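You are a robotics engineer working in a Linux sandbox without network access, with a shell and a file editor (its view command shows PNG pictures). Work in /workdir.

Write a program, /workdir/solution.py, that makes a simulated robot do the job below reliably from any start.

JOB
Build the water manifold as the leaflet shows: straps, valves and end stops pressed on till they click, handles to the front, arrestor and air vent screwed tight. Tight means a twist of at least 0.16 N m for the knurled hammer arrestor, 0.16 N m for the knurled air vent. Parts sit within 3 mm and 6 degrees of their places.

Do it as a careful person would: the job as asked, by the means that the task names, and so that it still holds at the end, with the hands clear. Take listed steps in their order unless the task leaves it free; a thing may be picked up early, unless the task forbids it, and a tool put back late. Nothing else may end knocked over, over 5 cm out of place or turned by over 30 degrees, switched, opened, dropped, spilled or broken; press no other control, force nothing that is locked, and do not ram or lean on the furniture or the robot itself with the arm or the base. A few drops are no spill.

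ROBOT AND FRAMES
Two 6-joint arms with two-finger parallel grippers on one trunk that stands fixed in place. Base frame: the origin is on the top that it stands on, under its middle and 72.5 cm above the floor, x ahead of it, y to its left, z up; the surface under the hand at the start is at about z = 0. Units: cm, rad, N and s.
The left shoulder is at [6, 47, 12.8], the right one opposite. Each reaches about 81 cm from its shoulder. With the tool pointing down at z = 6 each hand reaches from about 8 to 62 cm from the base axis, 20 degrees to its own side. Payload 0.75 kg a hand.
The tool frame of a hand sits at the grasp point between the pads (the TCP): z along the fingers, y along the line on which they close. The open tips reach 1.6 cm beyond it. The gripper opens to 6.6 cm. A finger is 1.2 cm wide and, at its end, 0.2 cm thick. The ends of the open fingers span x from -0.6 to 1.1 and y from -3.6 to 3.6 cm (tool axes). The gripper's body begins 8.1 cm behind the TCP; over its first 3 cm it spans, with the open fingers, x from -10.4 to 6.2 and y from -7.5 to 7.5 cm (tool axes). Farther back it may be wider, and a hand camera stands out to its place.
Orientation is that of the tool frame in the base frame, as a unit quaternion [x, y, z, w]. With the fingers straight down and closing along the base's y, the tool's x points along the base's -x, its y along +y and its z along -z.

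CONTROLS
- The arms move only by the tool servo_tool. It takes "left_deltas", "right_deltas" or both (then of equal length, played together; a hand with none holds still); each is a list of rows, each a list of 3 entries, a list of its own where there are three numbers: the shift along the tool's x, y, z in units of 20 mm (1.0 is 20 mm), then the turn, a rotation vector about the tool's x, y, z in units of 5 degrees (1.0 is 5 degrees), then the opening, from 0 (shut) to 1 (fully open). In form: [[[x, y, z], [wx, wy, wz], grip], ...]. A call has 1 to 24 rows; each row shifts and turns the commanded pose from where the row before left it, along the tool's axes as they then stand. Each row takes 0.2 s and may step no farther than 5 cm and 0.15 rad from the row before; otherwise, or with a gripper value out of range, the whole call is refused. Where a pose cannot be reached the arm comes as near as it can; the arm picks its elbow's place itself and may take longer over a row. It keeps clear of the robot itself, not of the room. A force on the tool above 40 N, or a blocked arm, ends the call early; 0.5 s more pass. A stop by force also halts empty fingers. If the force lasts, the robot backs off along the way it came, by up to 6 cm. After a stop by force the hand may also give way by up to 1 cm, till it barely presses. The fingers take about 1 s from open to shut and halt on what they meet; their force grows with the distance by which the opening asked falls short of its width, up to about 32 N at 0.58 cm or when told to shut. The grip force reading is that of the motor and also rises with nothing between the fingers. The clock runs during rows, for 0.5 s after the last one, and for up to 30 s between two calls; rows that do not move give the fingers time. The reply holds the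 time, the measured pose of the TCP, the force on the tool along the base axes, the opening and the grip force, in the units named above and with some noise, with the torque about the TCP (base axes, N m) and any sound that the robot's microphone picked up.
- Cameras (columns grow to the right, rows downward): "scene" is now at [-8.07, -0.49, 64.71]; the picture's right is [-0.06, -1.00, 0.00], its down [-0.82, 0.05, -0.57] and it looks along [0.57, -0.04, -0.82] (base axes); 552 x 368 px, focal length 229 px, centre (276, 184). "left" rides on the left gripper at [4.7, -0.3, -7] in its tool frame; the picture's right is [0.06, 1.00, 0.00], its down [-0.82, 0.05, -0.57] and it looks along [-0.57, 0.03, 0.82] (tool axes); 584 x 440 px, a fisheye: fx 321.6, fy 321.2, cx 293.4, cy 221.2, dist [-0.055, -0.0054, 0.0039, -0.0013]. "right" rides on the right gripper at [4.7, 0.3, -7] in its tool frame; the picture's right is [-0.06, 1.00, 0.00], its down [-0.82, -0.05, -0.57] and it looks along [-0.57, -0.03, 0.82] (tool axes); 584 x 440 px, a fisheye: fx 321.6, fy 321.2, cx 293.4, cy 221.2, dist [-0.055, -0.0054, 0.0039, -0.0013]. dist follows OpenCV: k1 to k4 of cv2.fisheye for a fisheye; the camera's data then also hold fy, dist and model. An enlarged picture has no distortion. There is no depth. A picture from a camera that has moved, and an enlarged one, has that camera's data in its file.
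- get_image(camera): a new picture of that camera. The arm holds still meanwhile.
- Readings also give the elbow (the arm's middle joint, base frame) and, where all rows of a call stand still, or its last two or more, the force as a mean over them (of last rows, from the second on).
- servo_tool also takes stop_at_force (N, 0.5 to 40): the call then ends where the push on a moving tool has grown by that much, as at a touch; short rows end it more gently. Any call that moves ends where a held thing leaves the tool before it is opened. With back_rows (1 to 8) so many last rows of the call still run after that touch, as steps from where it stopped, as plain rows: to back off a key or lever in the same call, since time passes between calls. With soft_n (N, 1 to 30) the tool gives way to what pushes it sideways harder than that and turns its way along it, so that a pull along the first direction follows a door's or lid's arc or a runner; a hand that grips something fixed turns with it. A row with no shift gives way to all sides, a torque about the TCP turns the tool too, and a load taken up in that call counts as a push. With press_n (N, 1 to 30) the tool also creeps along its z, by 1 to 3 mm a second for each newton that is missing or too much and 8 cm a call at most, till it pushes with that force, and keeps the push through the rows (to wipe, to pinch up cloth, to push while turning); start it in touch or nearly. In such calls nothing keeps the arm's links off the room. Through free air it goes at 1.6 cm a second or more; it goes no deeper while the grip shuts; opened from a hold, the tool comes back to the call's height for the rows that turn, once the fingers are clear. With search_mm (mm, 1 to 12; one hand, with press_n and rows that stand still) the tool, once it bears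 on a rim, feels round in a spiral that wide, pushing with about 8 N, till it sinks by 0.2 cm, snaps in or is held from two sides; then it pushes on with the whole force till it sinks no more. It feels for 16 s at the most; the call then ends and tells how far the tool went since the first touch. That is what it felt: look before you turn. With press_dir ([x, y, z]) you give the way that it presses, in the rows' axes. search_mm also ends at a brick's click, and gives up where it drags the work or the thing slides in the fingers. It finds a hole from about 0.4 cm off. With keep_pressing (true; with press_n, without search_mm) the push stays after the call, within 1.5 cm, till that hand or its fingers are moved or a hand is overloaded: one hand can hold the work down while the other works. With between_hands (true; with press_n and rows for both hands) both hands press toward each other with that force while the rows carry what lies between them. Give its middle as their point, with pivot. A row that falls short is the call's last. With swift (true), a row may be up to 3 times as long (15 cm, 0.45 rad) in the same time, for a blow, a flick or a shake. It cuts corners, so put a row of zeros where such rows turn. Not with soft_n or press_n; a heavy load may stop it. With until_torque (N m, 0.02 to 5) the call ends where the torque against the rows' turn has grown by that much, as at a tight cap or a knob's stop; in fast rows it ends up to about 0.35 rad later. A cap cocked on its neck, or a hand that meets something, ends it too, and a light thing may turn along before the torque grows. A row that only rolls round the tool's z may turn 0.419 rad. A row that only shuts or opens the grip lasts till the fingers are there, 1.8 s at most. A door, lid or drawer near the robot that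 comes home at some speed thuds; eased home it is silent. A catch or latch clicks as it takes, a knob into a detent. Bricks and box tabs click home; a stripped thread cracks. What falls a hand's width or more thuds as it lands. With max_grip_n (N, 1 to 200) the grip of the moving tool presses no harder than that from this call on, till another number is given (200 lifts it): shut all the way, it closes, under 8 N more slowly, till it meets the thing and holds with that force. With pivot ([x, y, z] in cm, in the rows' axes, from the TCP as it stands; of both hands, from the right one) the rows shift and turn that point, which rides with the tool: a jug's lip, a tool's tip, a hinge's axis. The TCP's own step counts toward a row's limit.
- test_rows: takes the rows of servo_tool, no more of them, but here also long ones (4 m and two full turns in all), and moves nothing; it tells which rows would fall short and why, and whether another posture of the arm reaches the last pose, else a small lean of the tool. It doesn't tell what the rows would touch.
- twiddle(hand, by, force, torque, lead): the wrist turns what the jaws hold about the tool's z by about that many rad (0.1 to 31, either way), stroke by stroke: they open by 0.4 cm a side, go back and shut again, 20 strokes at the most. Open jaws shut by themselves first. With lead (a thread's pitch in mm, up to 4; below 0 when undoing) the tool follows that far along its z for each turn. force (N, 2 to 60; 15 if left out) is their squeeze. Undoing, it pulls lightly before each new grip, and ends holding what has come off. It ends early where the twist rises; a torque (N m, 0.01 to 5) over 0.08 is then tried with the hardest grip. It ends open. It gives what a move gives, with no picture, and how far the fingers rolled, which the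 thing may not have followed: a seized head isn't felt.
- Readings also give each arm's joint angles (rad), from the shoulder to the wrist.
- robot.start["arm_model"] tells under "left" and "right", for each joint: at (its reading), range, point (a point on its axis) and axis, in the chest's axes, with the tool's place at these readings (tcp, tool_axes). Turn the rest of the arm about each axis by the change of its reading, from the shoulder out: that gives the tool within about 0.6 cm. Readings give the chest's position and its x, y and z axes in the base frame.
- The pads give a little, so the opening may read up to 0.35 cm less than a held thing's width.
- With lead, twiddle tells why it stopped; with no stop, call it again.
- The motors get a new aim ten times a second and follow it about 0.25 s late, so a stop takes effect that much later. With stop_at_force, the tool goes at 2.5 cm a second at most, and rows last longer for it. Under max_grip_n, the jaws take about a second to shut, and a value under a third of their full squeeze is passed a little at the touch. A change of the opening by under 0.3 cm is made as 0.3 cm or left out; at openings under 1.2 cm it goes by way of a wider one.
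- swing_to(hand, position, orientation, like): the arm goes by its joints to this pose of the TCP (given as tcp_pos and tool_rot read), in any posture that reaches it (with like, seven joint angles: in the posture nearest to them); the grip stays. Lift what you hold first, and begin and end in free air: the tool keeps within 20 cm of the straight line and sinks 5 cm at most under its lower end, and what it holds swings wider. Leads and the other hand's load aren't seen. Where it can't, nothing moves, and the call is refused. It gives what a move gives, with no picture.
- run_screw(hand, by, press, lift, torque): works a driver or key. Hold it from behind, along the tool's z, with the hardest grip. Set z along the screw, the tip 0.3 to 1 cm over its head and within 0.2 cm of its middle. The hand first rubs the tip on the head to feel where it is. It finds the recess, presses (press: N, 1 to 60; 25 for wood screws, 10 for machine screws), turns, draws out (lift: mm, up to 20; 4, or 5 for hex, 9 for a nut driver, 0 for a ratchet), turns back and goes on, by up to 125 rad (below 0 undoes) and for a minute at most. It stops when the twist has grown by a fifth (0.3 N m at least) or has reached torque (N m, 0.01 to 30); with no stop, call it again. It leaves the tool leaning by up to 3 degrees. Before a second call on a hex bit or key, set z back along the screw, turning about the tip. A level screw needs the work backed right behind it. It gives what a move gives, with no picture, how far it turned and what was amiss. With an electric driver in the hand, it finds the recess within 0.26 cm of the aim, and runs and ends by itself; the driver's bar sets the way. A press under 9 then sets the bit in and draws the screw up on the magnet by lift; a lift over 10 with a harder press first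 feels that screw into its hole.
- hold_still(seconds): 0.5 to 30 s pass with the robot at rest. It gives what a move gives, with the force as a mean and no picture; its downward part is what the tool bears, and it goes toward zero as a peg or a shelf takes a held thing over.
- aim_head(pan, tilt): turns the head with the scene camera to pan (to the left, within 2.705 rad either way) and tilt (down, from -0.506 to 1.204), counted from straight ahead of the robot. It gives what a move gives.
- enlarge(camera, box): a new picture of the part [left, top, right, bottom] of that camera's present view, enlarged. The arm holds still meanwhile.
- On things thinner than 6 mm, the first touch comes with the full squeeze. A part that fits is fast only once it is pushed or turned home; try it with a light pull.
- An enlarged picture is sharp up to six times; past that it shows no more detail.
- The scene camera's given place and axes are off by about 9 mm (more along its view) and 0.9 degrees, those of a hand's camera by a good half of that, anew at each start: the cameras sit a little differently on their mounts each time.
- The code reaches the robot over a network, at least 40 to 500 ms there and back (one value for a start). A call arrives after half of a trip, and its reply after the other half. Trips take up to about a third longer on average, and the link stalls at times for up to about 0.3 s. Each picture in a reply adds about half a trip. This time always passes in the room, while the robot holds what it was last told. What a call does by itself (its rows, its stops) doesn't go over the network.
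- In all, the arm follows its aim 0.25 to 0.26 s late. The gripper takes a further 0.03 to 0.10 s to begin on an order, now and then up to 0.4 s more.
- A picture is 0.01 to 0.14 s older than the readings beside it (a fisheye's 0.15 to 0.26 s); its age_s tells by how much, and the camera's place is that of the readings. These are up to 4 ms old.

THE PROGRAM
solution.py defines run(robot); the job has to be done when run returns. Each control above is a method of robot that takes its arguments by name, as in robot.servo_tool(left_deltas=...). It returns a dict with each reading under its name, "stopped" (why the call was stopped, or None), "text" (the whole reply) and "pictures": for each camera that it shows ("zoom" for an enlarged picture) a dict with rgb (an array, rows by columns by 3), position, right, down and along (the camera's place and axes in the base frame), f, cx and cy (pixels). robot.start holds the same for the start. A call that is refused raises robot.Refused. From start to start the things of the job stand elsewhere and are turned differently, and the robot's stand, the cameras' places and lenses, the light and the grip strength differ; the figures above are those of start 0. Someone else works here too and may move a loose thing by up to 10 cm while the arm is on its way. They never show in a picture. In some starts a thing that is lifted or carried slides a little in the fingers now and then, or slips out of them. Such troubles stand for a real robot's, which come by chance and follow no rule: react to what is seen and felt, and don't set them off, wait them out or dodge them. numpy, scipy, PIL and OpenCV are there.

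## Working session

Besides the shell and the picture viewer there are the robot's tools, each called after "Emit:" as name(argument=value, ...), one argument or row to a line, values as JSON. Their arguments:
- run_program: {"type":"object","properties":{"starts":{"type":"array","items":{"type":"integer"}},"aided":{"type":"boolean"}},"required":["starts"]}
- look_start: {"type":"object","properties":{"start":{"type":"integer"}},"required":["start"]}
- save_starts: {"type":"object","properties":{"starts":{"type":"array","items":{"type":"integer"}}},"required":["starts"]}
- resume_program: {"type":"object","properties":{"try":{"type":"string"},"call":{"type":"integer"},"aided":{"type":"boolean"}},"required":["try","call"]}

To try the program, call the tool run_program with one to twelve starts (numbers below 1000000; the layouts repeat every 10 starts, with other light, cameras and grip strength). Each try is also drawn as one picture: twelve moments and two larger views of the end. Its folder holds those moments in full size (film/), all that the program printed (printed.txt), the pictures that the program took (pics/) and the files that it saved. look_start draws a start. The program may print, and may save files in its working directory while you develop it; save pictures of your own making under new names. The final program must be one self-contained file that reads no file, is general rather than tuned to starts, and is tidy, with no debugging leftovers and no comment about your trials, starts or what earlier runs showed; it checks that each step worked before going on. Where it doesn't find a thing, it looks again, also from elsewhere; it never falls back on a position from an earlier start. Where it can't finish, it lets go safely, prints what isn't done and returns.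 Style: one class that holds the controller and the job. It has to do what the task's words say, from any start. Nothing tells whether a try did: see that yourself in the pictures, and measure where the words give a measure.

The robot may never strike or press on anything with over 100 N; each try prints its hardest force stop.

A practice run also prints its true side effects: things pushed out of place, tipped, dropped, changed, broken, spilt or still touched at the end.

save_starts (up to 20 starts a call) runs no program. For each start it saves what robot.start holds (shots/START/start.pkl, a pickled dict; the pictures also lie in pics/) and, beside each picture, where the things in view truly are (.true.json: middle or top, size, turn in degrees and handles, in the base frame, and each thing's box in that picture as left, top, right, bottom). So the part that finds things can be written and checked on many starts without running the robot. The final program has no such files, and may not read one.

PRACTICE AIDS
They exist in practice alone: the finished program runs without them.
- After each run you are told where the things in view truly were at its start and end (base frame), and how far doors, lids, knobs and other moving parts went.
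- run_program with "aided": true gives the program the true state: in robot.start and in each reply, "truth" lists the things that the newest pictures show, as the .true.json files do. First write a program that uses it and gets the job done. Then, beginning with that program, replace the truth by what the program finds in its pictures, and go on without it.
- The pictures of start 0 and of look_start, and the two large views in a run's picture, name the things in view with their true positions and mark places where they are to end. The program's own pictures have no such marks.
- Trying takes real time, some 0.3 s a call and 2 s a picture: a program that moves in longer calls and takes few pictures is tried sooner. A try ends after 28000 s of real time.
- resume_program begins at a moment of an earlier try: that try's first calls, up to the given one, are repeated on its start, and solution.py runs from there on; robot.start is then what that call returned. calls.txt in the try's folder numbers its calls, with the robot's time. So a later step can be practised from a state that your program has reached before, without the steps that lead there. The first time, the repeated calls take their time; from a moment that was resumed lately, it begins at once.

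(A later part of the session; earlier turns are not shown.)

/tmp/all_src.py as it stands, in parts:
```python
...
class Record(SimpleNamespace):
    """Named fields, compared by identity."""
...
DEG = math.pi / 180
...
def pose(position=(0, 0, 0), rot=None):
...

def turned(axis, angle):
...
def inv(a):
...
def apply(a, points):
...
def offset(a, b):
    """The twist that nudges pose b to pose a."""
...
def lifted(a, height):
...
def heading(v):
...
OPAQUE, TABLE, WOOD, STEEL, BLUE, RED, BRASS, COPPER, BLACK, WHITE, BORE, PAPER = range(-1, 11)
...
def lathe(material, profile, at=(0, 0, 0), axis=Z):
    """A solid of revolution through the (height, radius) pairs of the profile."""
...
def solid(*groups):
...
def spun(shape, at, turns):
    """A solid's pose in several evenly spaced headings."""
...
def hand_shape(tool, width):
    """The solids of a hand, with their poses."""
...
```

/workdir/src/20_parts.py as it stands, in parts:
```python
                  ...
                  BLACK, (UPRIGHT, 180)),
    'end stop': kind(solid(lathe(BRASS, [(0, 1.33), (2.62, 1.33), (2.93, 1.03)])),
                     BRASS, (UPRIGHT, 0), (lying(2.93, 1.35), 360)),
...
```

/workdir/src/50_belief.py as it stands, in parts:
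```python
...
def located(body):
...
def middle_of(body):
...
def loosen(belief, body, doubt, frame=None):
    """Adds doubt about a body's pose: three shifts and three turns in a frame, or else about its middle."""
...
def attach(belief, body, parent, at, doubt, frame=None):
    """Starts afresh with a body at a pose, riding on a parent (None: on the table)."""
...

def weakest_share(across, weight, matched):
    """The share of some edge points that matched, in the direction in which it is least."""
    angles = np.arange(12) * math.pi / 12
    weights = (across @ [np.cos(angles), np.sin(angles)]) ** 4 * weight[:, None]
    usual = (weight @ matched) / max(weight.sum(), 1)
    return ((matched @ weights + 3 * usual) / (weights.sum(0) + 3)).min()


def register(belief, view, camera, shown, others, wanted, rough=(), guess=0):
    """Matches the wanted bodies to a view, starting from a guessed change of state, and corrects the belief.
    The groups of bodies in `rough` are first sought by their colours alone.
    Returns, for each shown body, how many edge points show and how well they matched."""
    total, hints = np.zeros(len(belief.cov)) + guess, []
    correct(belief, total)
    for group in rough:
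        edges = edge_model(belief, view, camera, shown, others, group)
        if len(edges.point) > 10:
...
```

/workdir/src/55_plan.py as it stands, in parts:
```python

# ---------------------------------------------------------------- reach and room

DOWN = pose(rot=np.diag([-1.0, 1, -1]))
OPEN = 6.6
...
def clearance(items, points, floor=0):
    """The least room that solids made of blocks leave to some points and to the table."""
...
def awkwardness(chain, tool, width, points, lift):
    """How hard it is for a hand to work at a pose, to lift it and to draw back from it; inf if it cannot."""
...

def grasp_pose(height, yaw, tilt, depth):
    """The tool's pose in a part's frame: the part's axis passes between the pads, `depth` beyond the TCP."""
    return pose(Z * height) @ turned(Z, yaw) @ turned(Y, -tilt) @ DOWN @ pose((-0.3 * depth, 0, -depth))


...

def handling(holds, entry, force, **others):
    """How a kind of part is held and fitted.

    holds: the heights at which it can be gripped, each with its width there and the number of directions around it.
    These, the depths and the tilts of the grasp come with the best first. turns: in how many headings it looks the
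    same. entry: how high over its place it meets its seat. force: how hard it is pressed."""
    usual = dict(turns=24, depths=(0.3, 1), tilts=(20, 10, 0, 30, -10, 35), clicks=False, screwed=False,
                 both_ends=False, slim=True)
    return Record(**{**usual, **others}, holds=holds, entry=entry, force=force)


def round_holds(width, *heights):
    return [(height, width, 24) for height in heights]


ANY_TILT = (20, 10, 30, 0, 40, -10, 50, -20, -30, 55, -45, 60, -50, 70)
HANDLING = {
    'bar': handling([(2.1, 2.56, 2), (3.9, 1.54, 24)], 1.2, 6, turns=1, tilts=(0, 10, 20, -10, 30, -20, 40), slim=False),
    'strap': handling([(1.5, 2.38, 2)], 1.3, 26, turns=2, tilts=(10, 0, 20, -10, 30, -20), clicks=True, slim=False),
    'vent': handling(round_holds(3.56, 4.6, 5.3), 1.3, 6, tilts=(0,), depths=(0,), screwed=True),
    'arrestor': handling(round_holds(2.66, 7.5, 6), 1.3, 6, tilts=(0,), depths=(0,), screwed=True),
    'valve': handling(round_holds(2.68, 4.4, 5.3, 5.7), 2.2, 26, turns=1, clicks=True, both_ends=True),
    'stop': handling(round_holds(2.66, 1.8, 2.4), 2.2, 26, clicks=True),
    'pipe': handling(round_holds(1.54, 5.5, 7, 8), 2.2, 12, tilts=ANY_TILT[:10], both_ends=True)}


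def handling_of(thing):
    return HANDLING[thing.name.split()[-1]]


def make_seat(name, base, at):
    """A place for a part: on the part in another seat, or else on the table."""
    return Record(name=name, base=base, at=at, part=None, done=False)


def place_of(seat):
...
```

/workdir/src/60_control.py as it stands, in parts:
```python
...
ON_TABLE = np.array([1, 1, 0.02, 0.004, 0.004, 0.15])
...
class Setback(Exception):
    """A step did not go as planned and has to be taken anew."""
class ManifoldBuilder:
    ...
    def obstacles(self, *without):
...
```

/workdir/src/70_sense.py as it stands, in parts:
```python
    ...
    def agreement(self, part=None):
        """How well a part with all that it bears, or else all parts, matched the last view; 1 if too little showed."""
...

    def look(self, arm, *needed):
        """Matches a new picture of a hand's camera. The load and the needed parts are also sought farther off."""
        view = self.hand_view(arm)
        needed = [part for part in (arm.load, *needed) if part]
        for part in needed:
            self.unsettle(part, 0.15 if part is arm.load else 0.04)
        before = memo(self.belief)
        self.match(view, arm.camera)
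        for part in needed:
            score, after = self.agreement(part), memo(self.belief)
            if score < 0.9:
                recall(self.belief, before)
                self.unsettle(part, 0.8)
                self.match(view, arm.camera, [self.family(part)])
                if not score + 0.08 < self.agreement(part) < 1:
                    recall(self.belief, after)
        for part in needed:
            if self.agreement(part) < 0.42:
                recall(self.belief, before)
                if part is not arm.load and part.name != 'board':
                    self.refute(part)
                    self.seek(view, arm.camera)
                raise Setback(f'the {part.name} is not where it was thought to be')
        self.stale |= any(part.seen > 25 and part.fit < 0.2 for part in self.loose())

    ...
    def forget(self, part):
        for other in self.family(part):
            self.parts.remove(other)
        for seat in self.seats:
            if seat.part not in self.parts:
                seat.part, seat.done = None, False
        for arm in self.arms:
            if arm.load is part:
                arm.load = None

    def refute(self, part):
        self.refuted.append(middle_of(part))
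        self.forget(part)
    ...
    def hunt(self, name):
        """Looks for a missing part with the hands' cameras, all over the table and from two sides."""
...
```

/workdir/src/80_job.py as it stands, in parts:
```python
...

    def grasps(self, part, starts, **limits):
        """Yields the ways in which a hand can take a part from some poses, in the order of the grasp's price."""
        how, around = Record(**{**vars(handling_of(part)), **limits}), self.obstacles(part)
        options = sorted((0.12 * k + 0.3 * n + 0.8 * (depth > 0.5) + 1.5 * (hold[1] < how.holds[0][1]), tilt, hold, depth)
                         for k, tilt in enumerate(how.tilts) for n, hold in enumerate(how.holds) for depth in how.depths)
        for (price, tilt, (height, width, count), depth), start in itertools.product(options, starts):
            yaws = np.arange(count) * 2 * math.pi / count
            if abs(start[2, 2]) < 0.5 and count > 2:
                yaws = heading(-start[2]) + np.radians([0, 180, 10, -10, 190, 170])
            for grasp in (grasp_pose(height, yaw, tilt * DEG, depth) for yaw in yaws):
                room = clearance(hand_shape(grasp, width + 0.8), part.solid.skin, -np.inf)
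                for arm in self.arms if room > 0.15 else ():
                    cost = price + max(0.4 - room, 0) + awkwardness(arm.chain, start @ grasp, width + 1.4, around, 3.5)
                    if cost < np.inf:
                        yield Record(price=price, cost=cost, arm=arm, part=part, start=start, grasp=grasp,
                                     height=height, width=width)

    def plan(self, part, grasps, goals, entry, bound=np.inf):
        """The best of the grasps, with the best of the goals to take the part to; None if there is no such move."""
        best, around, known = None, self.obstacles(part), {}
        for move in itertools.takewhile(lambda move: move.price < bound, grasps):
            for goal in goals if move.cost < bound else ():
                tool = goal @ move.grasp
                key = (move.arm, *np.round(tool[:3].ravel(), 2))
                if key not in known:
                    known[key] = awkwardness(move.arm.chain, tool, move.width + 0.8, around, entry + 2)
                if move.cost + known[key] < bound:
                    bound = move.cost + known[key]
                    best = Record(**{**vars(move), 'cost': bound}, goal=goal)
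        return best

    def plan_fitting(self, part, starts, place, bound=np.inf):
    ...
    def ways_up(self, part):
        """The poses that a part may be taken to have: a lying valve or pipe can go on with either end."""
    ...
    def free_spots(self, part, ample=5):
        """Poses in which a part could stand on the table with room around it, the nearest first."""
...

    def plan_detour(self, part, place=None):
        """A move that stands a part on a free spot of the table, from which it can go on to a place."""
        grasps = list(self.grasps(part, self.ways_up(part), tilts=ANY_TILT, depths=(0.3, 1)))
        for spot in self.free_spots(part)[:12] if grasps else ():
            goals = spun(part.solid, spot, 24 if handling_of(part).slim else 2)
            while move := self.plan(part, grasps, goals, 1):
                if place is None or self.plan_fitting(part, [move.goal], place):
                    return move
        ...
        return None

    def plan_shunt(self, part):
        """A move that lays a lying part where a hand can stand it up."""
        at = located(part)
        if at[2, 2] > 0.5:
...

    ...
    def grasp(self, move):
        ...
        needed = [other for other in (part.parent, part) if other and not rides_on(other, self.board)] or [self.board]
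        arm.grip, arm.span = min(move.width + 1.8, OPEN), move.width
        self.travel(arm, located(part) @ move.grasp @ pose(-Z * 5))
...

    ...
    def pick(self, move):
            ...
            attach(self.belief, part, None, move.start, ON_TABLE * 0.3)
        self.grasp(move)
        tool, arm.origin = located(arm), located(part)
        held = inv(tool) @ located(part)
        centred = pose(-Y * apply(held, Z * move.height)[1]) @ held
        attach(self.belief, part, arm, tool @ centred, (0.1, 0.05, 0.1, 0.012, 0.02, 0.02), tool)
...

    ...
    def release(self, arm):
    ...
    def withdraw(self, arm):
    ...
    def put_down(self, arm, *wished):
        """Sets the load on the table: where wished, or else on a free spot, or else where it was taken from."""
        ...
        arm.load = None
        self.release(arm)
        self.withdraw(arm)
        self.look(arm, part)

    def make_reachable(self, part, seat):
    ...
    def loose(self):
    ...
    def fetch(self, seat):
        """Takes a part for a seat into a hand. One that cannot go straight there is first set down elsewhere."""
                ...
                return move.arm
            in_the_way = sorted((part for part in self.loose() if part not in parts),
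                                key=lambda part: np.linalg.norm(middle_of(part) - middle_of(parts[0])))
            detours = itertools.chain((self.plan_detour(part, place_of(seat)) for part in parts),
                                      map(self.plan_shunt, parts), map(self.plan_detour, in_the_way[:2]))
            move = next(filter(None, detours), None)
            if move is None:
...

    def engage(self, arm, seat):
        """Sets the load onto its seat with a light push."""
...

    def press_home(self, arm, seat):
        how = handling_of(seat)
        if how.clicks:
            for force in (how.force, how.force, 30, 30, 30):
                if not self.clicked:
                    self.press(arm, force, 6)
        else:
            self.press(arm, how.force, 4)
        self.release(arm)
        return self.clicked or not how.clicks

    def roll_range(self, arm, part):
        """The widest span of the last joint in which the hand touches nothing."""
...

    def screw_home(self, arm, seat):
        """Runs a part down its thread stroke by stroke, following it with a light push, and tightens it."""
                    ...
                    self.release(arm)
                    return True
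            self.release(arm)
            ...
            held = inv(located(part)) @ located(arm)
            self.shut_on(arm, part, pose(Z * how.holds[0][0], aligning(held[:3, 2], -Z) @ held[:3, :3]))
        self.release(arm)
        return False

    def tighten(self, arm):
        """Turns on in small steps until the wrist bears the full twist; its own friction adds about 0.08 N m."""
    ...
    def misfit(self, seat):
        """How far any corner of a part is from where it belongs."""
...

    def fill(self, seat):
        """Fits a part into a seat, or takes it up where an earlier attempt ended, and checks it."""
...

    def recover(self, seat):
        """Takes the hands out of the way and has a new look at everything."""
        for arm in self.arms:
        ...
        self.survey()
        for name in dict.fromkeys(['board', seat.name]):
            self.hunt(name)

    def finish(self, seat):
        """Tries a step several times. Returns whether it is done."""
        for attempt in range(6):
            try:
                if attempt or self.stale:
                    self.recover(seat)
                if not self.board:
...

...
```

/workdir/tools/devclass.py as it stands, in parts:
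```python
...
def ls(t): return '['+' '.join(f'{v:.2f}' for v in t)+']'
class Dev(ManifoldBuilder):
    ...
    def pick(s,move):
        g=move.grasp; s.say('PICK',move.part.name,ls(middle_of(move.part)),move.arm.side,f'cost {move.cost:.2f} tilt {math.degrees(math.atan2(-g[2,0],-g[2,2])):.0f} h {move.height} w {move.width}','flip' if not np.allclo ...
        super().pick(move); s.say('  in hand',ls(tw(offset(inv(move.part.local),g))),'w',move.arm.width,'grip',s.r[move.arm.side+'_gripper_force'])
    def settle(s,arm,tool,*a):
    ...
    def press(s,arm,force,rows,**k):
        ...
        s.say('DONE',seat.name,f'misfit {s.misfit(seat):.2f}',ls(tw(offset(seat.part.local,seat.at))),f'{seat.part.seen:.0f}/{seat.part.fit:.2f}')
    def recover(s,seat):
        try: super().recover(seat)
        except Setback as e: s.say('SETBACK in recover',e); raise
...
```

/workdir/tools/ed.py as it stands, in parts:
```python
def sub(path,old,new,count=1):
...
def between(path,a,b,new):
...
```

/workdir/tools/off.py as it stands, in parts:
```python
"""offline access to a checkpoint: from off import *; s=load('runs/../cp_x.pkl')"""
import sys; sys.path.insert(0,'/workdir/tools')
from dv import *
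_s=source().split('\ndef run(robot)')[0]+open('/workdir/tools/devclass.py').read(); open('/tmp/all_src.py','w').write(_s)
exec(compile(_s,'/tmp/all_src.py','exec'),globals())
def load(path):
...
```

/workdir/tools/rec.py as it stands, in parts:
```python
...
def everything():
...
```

View /tmp/a.png

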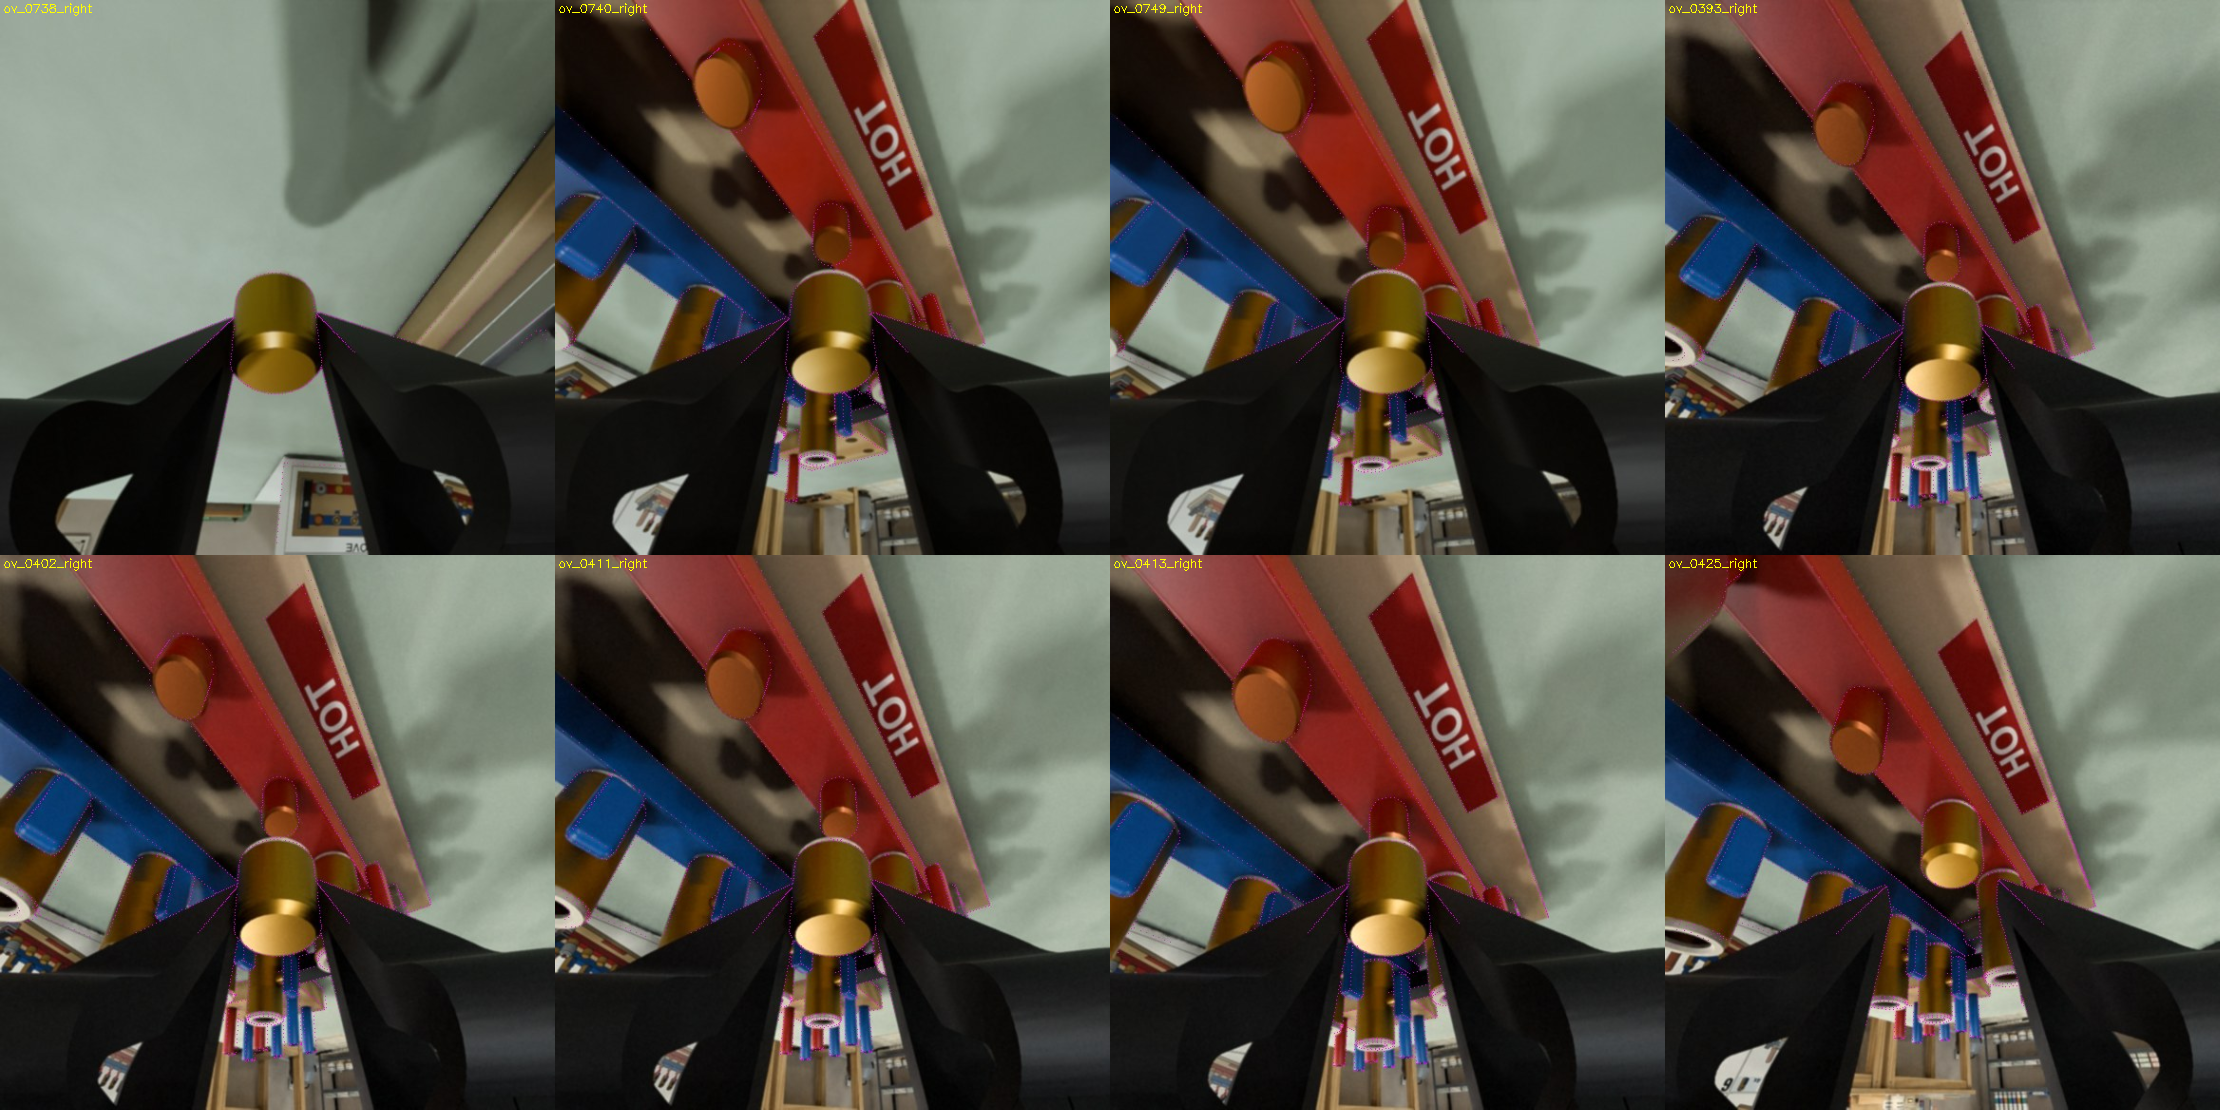

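```bash
cd /workdir && sed -n 436,466p runs/029_start110/log.txt | cut -c1-200; ls runs/029_start110/ov_07[12]*; python3 tools/mont.py /tmp/a.png 3 1.1 $(ls runs/029_start110/ov_07[12]*_right.jpg runs/029_start110/ov_0730* | tail -6)
```

```text
[681 1306s] FILL 11 red valve
[681 1306s] PICK red valve [22.87 -31.34 3.00] right cost 1.28 tilt 20 h 5.3 w 2.68  to [27.51 10.96 5.51]
[684 1318s]   look red_valve 120/0.79  | poor 
[686 1322s]   look red_valve 192/0.70  | poor 
[686 1322s]   settled 0 [-0.08 0.02 -0.01 -0.10 0.22 0.64]
[689 1327s]   look  load 187/0.65  | poor 
[689 1327s]   in hand [0.00 0.02 -0.03 -1.12 0.68 -1.32] w 2.6 grip 29.9
[691 1334s]   look board 384/0.70 load 181/0.65  | poor 
[693 1338s]   look board 313/0.72 load 184/0.66  | poor 
[700 1348s]   settled 7 [-0.00 0.12 0.42 0.58 0.11 0.09]
[702 1352s]   press 10  went [0.01 0.01 -2.16 0.63 -0.35 0.00] over 0.12 F [1.5, 3.3, 4.8] w 2.6
[703 1354s]   press 26  went [0.17 0.09 -0.11 1.85 -1.24 0.05] over  F [-3.3, -11.8, 19.8] w 2.6
[704 1356s]   > servo_tool  heard: snap snap
[704 1356s]   press 26  went [0.28 0.22 -0.58 0.92 -0.55 -0.05] over  F [-2.5, -11.0, 20.2] w 2.6
[708 1361s]   look board 502/0.69  | poor 
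[708 1361s] DONE red valve misfit 0.22 [-0.03 -0.00 0.19 0.29 0.52 1.04] 126/0.70
[708 1361s] FILL 12 red valve
[708 1361s] PICK red valve [16.87 -16.92 3.00] right cost 0.35 tilt 20 h 4.4 w 2.68  to [27.56 5.54 5.52]
[710 1369s]   look red_valve 116/0.78  | poor 
[712 1372s]   look red_valve 185/0.63  | poor 
[712 1372s]   settled 0 [0.04 -0.08 0.03 0.15 -0.15 0.19]
[715 1377s]   look  load 138/0.50  | poor 
[715 1377s]   in hand [0.06 0.07 -0.17 -1.56 -0.33 -0.29] w 2.6 grip 30.0
[717 1381s]   look board 451/0.69 load 132/0.55  | poor 
[719 1385s]   look board 452/0.67 load 154/0.58  | poor 
[723 1392s]   settled 4 [-0.04 0.02 0.11 0.13 -0.01 0.16]
[725 1396s]   press 10  went [0.03 -0.06 -1.83 0.77 -0.17 -0.02] over 0.3 F [2.8, 0.9, 8.6] w 2.6
[726 1398s]   > servo_tool  heard: snap snap
[726 1398s]   press 26  went [0.00 -0.04 -0.22 1.66 -0.15 0.03] over  F [-4.2, -10.4, 21.0] w 2.58
[730 1403s]   look board 682/0.68  | poor 
[730 1403s] DONE red valve misfit 0.30 [-0.03 -0.01 0.16 -0.41 0.88 -3.81] 114/0.76
runs/029_start110/ov_0710_right.jpg
runs/029_start110/ov_0712_right.jpg
runs/029_start110/ov_0715_right.jpg
runs/029_start110/ov_0717_right.jpg
runs/029_start110/ov_0719_right.jpg
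```

View /tmp/a.png

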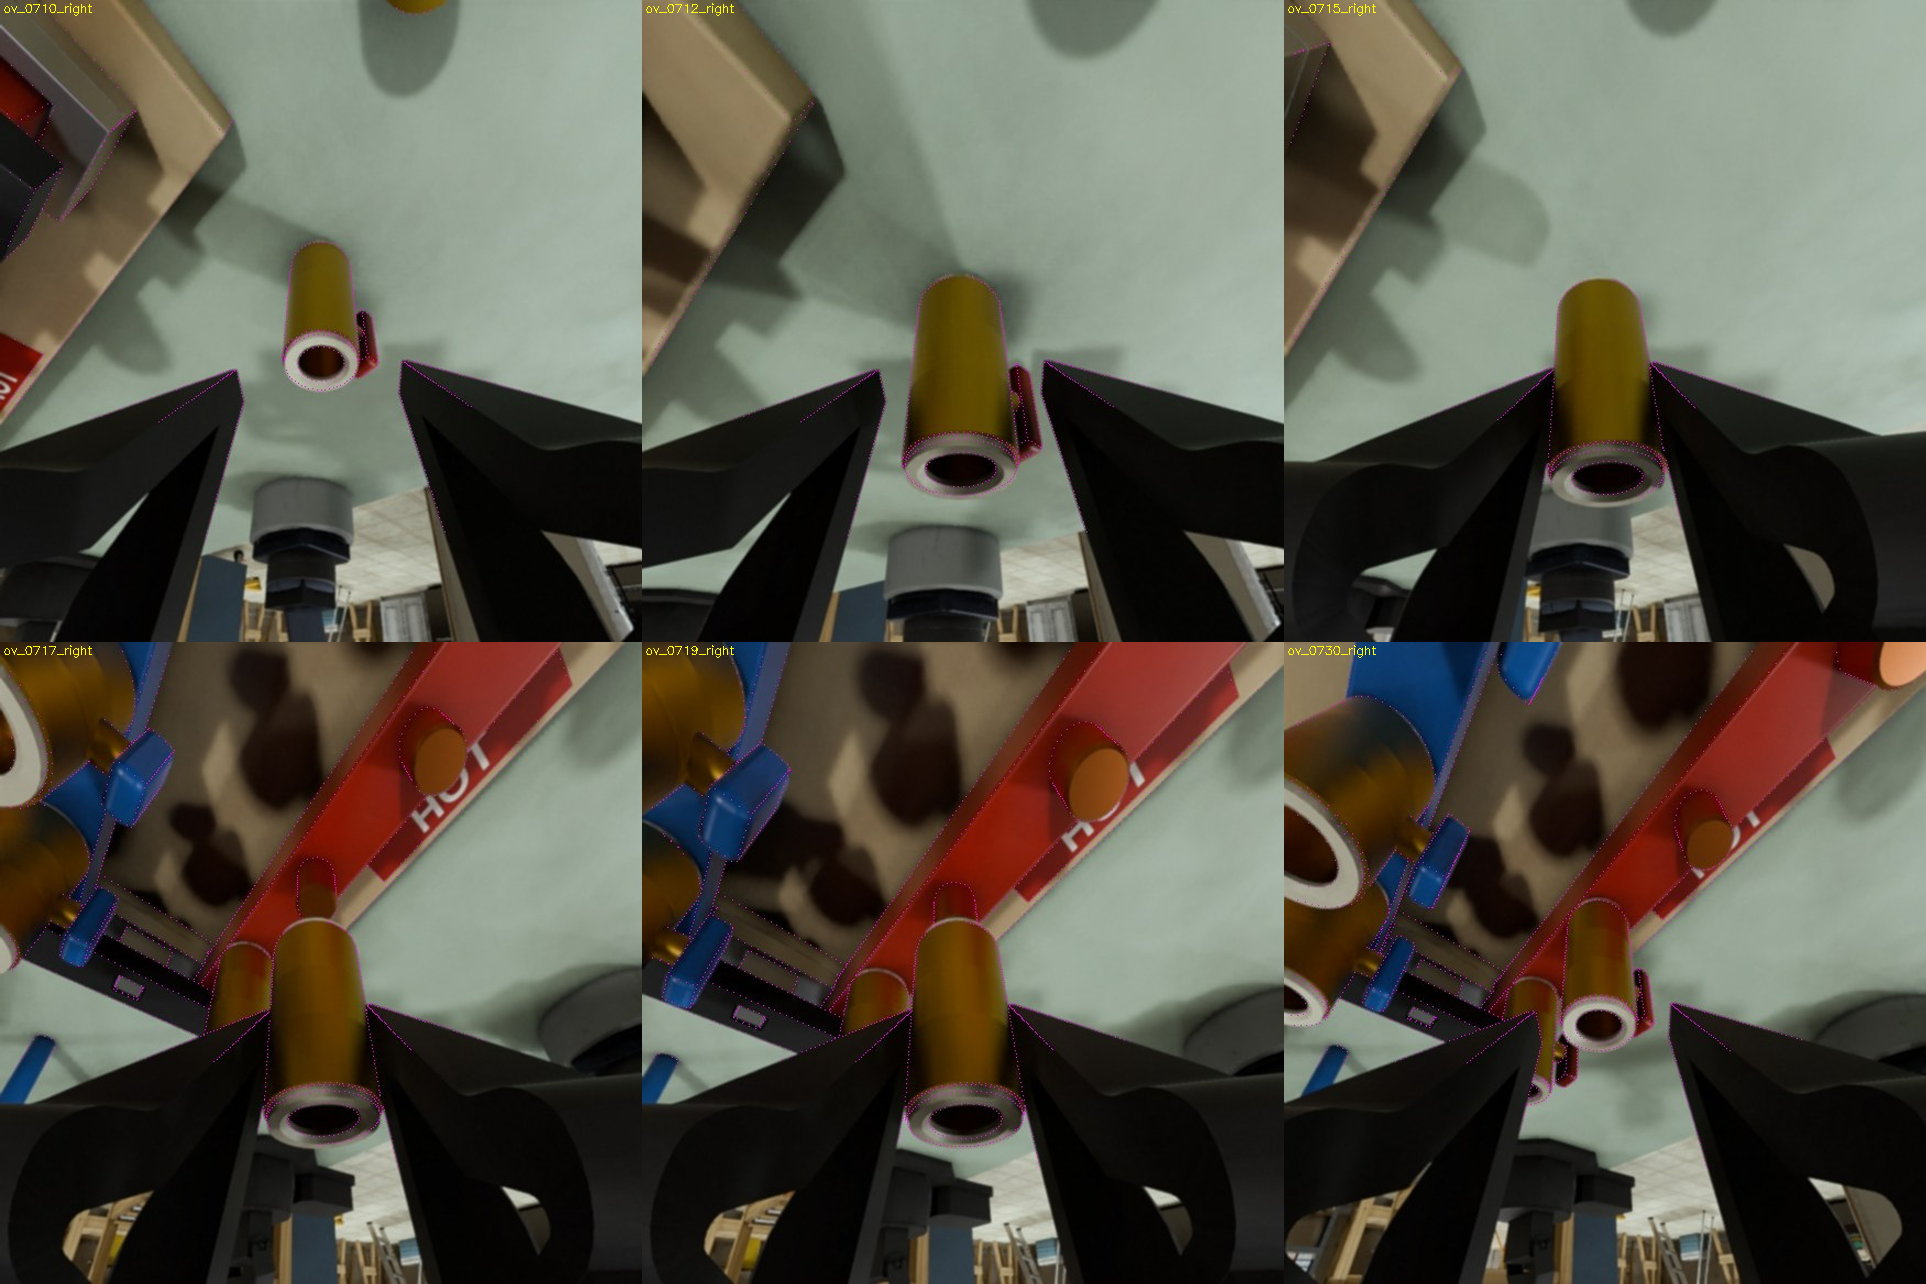

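```bash
cd /workdir && cat > /tmp/e.py <<'E'
import sys; sys.path.insert(0,'/workdir/tools')
from ed import *
sub('src/20_parts.py',"solid(lathe(BRASS, [(0, 1.33), (2.62, 1.33), (2.93, 1.03)]))","solid(lathe(WHITE, [(0, 1.27), (0.15, 1.27)]), lathe(BRASS, [(0.15, 1.33), (2.62, 1.33), (2.93, 1.03)]))")
between('src/50_belief.py','def weakest_share','def register','''def matched_share(across, weight, matched):
    """How well some edge points matched: midway between their share overall and in the worst direction."""
    angles = np.arange(12) * math.pi / 12
    weights = (across @ [np.cos(angles), np.sin(angles)]) ** 4 * weight[:, None]
    overall = (weight @ matched) / max(weight.sum(), 1)
    return (overall + ((matched @ weights + 3 * overall) / (weights.sum(0) + 3)).min()) / 2


''')
sub('src/50_belief.py','weakest_share','matched_share')
sub('src/70_sense.py',"if self.agreement(part) < 0.42:","if self.agreement(part) < (0.3 if part is arm.load else 0.42):")
between('src/55_plan.py','def grasp_pose','# ------','''def grasp_pose(point, yaw, tilt, depth):
    """The tool's pose in a part's frame: a point of the part lies between the pads, `depth` beyond the TCP."""
    return pose(point) @ turned(Z, yaw) @ turned(Y, -tilt) @ DOWN @ pose((-0.3 * depth, 0, -depth))


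''')
between('src/55_plan.py','def handling(','def handling_of','''def handling(holds, entry, force, **others):
    """How a kind of part is held and fitted.

    holds: the points at which it can be gripped, each with its width there and the number of directions around it;
    spare ones serve only to carry it. These, the depths and the tilts of the grasp come with the best first.
    turns: in how many headings it looks the same. entry: how high over its place it meets its seat.
    force: how hard it is pressed."""
    usual = dict(turns=24, depths=(0.3, 1), tilts=(20, 10, 0, 30, -10, 35), spare=[], clicks=False, screwed=False,
                 both_ends=False, slim=True)
    return Record(**{**usual, **others}, holds=holds, entry=entry, force=force)


def round_holds(width, *heights):
    return [((0, 0, height), width, 24) for height in heights]


ANY_TILT = (20, 10, 30, 0, 40, -10, 50, -20, -30, 55, -45, 60, -50, 70)
HANDLING = {
    'bar': handling([((0, 0, 2.1), 2.56, 2), ((0, 0, 3.9), 1.54, 24)], 1.2, 6, turns=1, slim=False,
                    tilts=(0, 10, 20, -10, 30, -20, 40)),
    'strap': handling([((0, 0, 1.5), 2.38, 2)], 1.3, 26, turns=2, slim=False, tilts=(10, 0, 20, -10, 30, -20),
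                      spare=[((x, 0, 1.5), 2.38, 2) for x in (3, -3, 5.5, -5.5)], clicks=True),
    'vent': handling(round_holds(3.56, 4.6, 5.3), 1.3, 6, tilts=(0,), depths=(0,), screwed=True),
    'arrestor': handling(round_holds(2.66, 7.5, 6), 1.3, 6, tilts=(0,), depths=(0,), screwed=True),
    'valve': handling(round_holds(2.68, 4.4, 5.3, 5.7), 2.2, 26, turns=1, clicks=True, both_ends=True),
    'stop': handling(round_holds(2.66, 1.8, 2.4), 2.2, 26, clicks=True),
    'pipe': handling(round_holds(1.54, 5.5, 7, 8), 2.2, 12, tilts=ANY_TILT[:10], both_ends=True)}


''')
sub('src/55_plan.py',"part=None, done=False)","part=None, fast=False, done=False, turnings=0)")
sub('src/70_sense.py',"seat.part, seat.done = None, False","seat.part, seat.fast, seat.done = None, False, False")
between('src/80_job.py','    def grasps(','    def plan(','''    def grasps(self, part, starts, without=(), **limits):
        """Yields the ways in which a hand can take a part from some poses, in the order of the grasp's price."""
        how, around = Record(**{**vars(handling_of(part)), **limits}), self.obstacles(part, *without)
        options = sorted((0.12 * k + 0.3 * n + 0.8 * (depth > 0.5) + 1.5 * (hold[1] < how.holds[0][1]) + 1.5 * (gap < 1),
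                          tilt, hold, depth, gap) for k, tilt in enumerate(how.tilts) for n, hold in enumerate(how.holds)
                         for depth in how.depths for gap in (1.8, 0.9))
        for (price, tilt, (point, width, count), depth, gap), start in itertools.product(options, starts):
            yaws = np.arange(count) * 2 * math.pi / count
            if abs(start[2, 2]) < 0.5 and count > 2:
                yaws = heading(-start[2]) + np.radians([0, 180, 10, -10, 190, 170])
            for grasp in (grasp_pose(point, yaw, tilt * DEG, depth) for yaw in yaws):
                room = clearance(hand_shape(grasp, width + 0.8), part.solid.skin, -np.inf)
                handle_hidden = 'valve' in part.name and grasp[1, 0] > 0
                for arm in self.arms if room > 0.15 else ():
                    cost = price + max(0.4 - room, 0) + 0.8 * handle_hidden
                    cost += awkwardness(arm.chain, start @ grasp, width + gap - 0.4, around, 3.5)
                    if cost < np.inf:
                        yield Record(price=price, cost=cost, arm=arm, part=part, start=start, grasp=grasp,
                                     point=point, width=width, gap=gap)

    def any_grasps(self, part, without=()):
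        """The same for a part that only has to be carried."""
        how = handling_of(part)
        return self.grasps(part, self.ways_up(part), without, tilts=ANY_TILT, depths=(0.3, 1), holds=how.holds + how.spare)

''')
between('src/80_job.py','    def plan_detour(','    def plan_shunt(','''    def plan_detour(self, part, place=None, shun=None):
        """A move that stands a part on a free spot of the table: one from which it can go on to a place,
        or one far from a part to shun."""
        grasps = list(self.any_grasps(part))
        spots = [at for at in self.free_spots(part) if not shun or np.linalg.norm(at[:3, 3] - middle_of(shun)) > 16]
        for spot in spots[:12] if grasps else ():
            goals = spun(part.solid, spot, 24 if handling_of(part).slim else 2)
            while move := self.plan(part, grasps, goals, 1):
                if place is None or self.plan_fitting(part, [move.goal], place):
                    return move
                goals = [at for at in goals if at[:3, 0] @ move.goal[:3, 0] < 0.5 and handling_of(part).turns < 3]
        return None

    def plan_clearing(self, part):
        """A move that takes away a loose neighbour which keeps the hands from a part."""
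        near = sorted((other for other in self.loose() if other is not part),
                      key=lambda other: np.linalg.norm(middle_of(other) - middle_of(part)))
        for count in range(1, 7):
            if any(self.any_grasps(part, near[:count])):
                return next(filter(None, (self.plan_detour(other, shun=part) for other in near[:count][::-1])), None)
        return None

''')
sub('src/80_job.py',"min(move.width + 1.8, OPEN)","min(move.width + move.gap, OPEN)")
sub('src/80_job.py',"apply(held, Z * move.height)[1]","apply(held, move.point)[1]")
between('src/80_job.py',"            in_the_way = sorted","            move = next(filter","""            detours = itertools.chain((self.plan_detour(part, place_of(seat)) for part in parts),
                                      map(self.plan_shunt, parts), map(self.plan_clearing, parts))
""")
sub('src/80_job.py',"pose(Z * how.holds[0][0], aligning","pose(how.holds[0][0], aligning")
between('src/80_job.py','    def fill(','    def recover(','''    def take_again(self, seat):
        """Grips a part that sits on its seat and turns it the way that it should stand. Returns the arm."""
        part = seat.part
        move = self.plan(part, self.grasps(part, [located(part)]), [place_of(seat)], 0)
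        if move is None:
            raise Setback(f'no hand can get at the {seat.name}')
        self.grasp(move)
        upright = lifted(place_of(seat), (located(part) - place_of(seat))[2, 3])
        self.settle(move.arm, upright @ move.grasp, 0.06, apply(inv(move.grasp), part.solid.bounds))
        part.local = inv(located(part.parent)) @ upright
        return move.arm

    def fill(self, seat):
        """Fits a part into a seat, or takes it up where an earlier attempt ended, and checks it."""
        how = handling_of(seat)
        if seat.part is None:
            arm = next((arm for arm in self.arms if arm.load), None) or self.fetch(seat)
            self.engage(arm, seat)
        else:
            arm = self.take_again(seat)
        if not seat.fast:
            seat.fast = self.screw_home(arm, seat) if how.screwed else self.press_home(arm, seat)
        self.release(arm)
        self.withdraw(arm)
        self.check_seat(arm, seat)
        seat.done = True

    def check_seat(self, arm, seat):
        part, how = seat.part, handling_of(seat)
        size = np.ptp(part.solid.bounds, axis=0).max()
        loosen(self.belief, part, (0.06, 0.06, 0.3, 0.1 / size, 0.3 / size, 0.07 * ('valve' in part.name)), located(part))
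        self.look(arm, self.board)
        if part.seen > 12 and part.fit < 0.35 and not seat.fast:
            self.refute(part)
            raise Setback(f'the {seat.name} has not stayed in its place')
        if not seat.fast and (how.clicks or how.screwed or self.misfit(seat) > 0.28):
            if 'bar' in seat.name:
                seat.part = None
                loosen(self.belief, part, (0.3, 0.3, 0.4, 0.05, 0.03, 0.02), located(part))
            raise Setback(f'the {seat.name} is not home')
        if 'valve' in seat.name and abs(offset(part.local, seat.at)[5]) > 3 * DEG and seat.turnings < 2:
            seat.turnings += 1
            raise Setback(f'the handle of the {seat.name} is not to the front')

''')
between('src/80_job.py','    def press_home(','    def roll_range(','''    def press_home(self, arm, seat):
        """Presses a part down. Returns whether it has clicked."""
        how, presses = handling_of(seat), 0
        while not self.clicked and presses < (5 if how.clicks else 1):
            self.press(arm, how.force if presses < 2 else 30, 6)
            presses += 1
        return self.clicked and how.clicks

''')
sub('src/80_job.py',"""                    self.release(arm)
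                    return True""","""                    return True""")
sub('src/80_job.py',"""        self.release(arm)
        return False

    def tighten""","""        return False

    def tighten""")
sub('src/80_job.py',"        self.grasp(move)\n        upright","        self.grasp(move)\n        self.clicked = False\n        upright")
sub('src/80_job.py','''        for name in dict.fromkeys(['board', seat.name]):
            self.hunt(name)
''','''        for arm in self.arms:
            if arm.load and (anew or arm.load.name != seat.name):
                self.put_down(arm)
        for name in dict.fromkeys(['board', seat.name]):
            self.hunt(name)
''')
sub('src/80_job.py','''    def recover(self, seat):
        """Takes the hands out of the way and has a new look at everything."""''','''    def recover(self, seat, anew):
        """Takes the hands out of the way and has a new look at everything. To begin anew, the load is set down."""''')
sub('src/80_job.py',"self.recover(seat)","self.recover(seat, attempt > 1)")
sub('src/80_job.py',"for attempt in range(6):","for attempt in range(8):")
sub('src/70_sense.py','''    def look(self, arm, *needed):
        """Matches a new picture of a hand's camera. The load and the needed parts are also sought farther off."""''','''    def look(self, arm, *needed):
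        """Matches a new picture of a hand's camera. The load and the needed parts are also sought farther off;
        it is a setback if they are not found, the load only on its way to a needed part."""''')
sub('src/70_sense.py',"        for part in needed:\n            if self.agreement(part) < (0.3","        for part in needed if needed != [arm.load] else ():\n            if self.agreement(part) < (0.3")
sub('tools/devclass.py',"h {move.height} w {move.width}","h {move.point} w {move.width} gap {move.gap} hid {int(g[1,0]>0)}")
sub('tools/devclass.py',"def recover(s,seat):\n        try: super().recover(seat)","def recover(s,*a):\n        try: super().recover(*a)")
E
python3 /tmp/e.py; grep -n "def hunt" -A16 src/70_sense.py; cd tools; export OMP_NUM_THREADS=1; cat > /tmp/t.py <<'E'
import sys; sys.path.insert(0,'/workdir/tools')
from off import *
os.chdir('/tmp/os')
s=load(glob.glob('/workdir/runs/029_start110/cp_04_*.pkl')[0]); p=[p for p in s.loose() if p.name=='strap'][0]; seat=s.seats[4]
for xy,yaw in (((45.53,38.13),12),((47,37.6),0),((37.5,30),90),((45,22.5),0),((28,20.5),0)):
    attach(s.belief,p,None,pose((*xy,0))@turned(Z,yaw*DEG),ON_TABLE); t0=time.time()
    m=s.plan_fitting(p,s.ways_up(p),place_of(seat)); k='direct'
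    if not m: m=s.plan_detour(p,place_of(seat)); k='detour'
    if not m: m=s.plan_clearing(p); k='clear'
    print(xy,k,m and (m.part.name,m.arm.side,round(m.cost,2),m.point,m.gap,ls(m.goal[:3,3])),round(time.time()-t0,1))
E
python3 /tmp/t.py
```

```text
217:    def hunt(self, name):
218-        """Looks for a missing part with the hands' cameras, all over the table and from two sides."""
219-        last = self.refuted[-1] if self.refuted else np.array([10, 0, 0])
220-        spots = [np.array([x, y, 0.0]) for x in (10, 28, 46) for y in (-32, -11, 11, 32)]
221-        spots.sort(key=lambda spot: np.linalg.norm(spot - last))
222-        for bearing, spot in itertools.product((0, math.pi), [last * (1, 1, 0)] + spots):
223-            if name not in self.missing():
224-                return
225-            arm = self.arms[int(spot[1] < 0)]
226-            tool = self.viewpoint(arm, spot, bearing)
227-            if tool is not None and not arm.load:
228-                arm.grip = OPEN
229-                self.inspect(arm, tool)
230-
231-    def calibrate(self, arm):
232-        """Lets a hand's camera see the table from two places, which shows how the arm's readings are off."""
233-        side = math.copysign(1, arm.chain.shoulder[1])
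(45.53, 38.13) direct ('strap', 'left', np.float64(3.37), (0, 0, 1.5), 0.9, '[31.67 15.04 5.57]') 0.2
(47, 37.6) clear None 5.3
(37.5, 30) detour ('strap', 'left', np.float64(3.29), (5.5, 0, 1.5), 1.8, '[35.00 36.00 0.00]') 1.1
(45, 22.5) direct ('strap', 'left', np.float64(2.83), (0, 0, 1.5), 0.9, '[31.67 15.04 5.57]') 0.1
(28, 20.5) direct ('strap', 'left', np.float64(3.22), (0, 0, 1.5), 0.9, '[31.67 15.04 5.57]') 0.1
```

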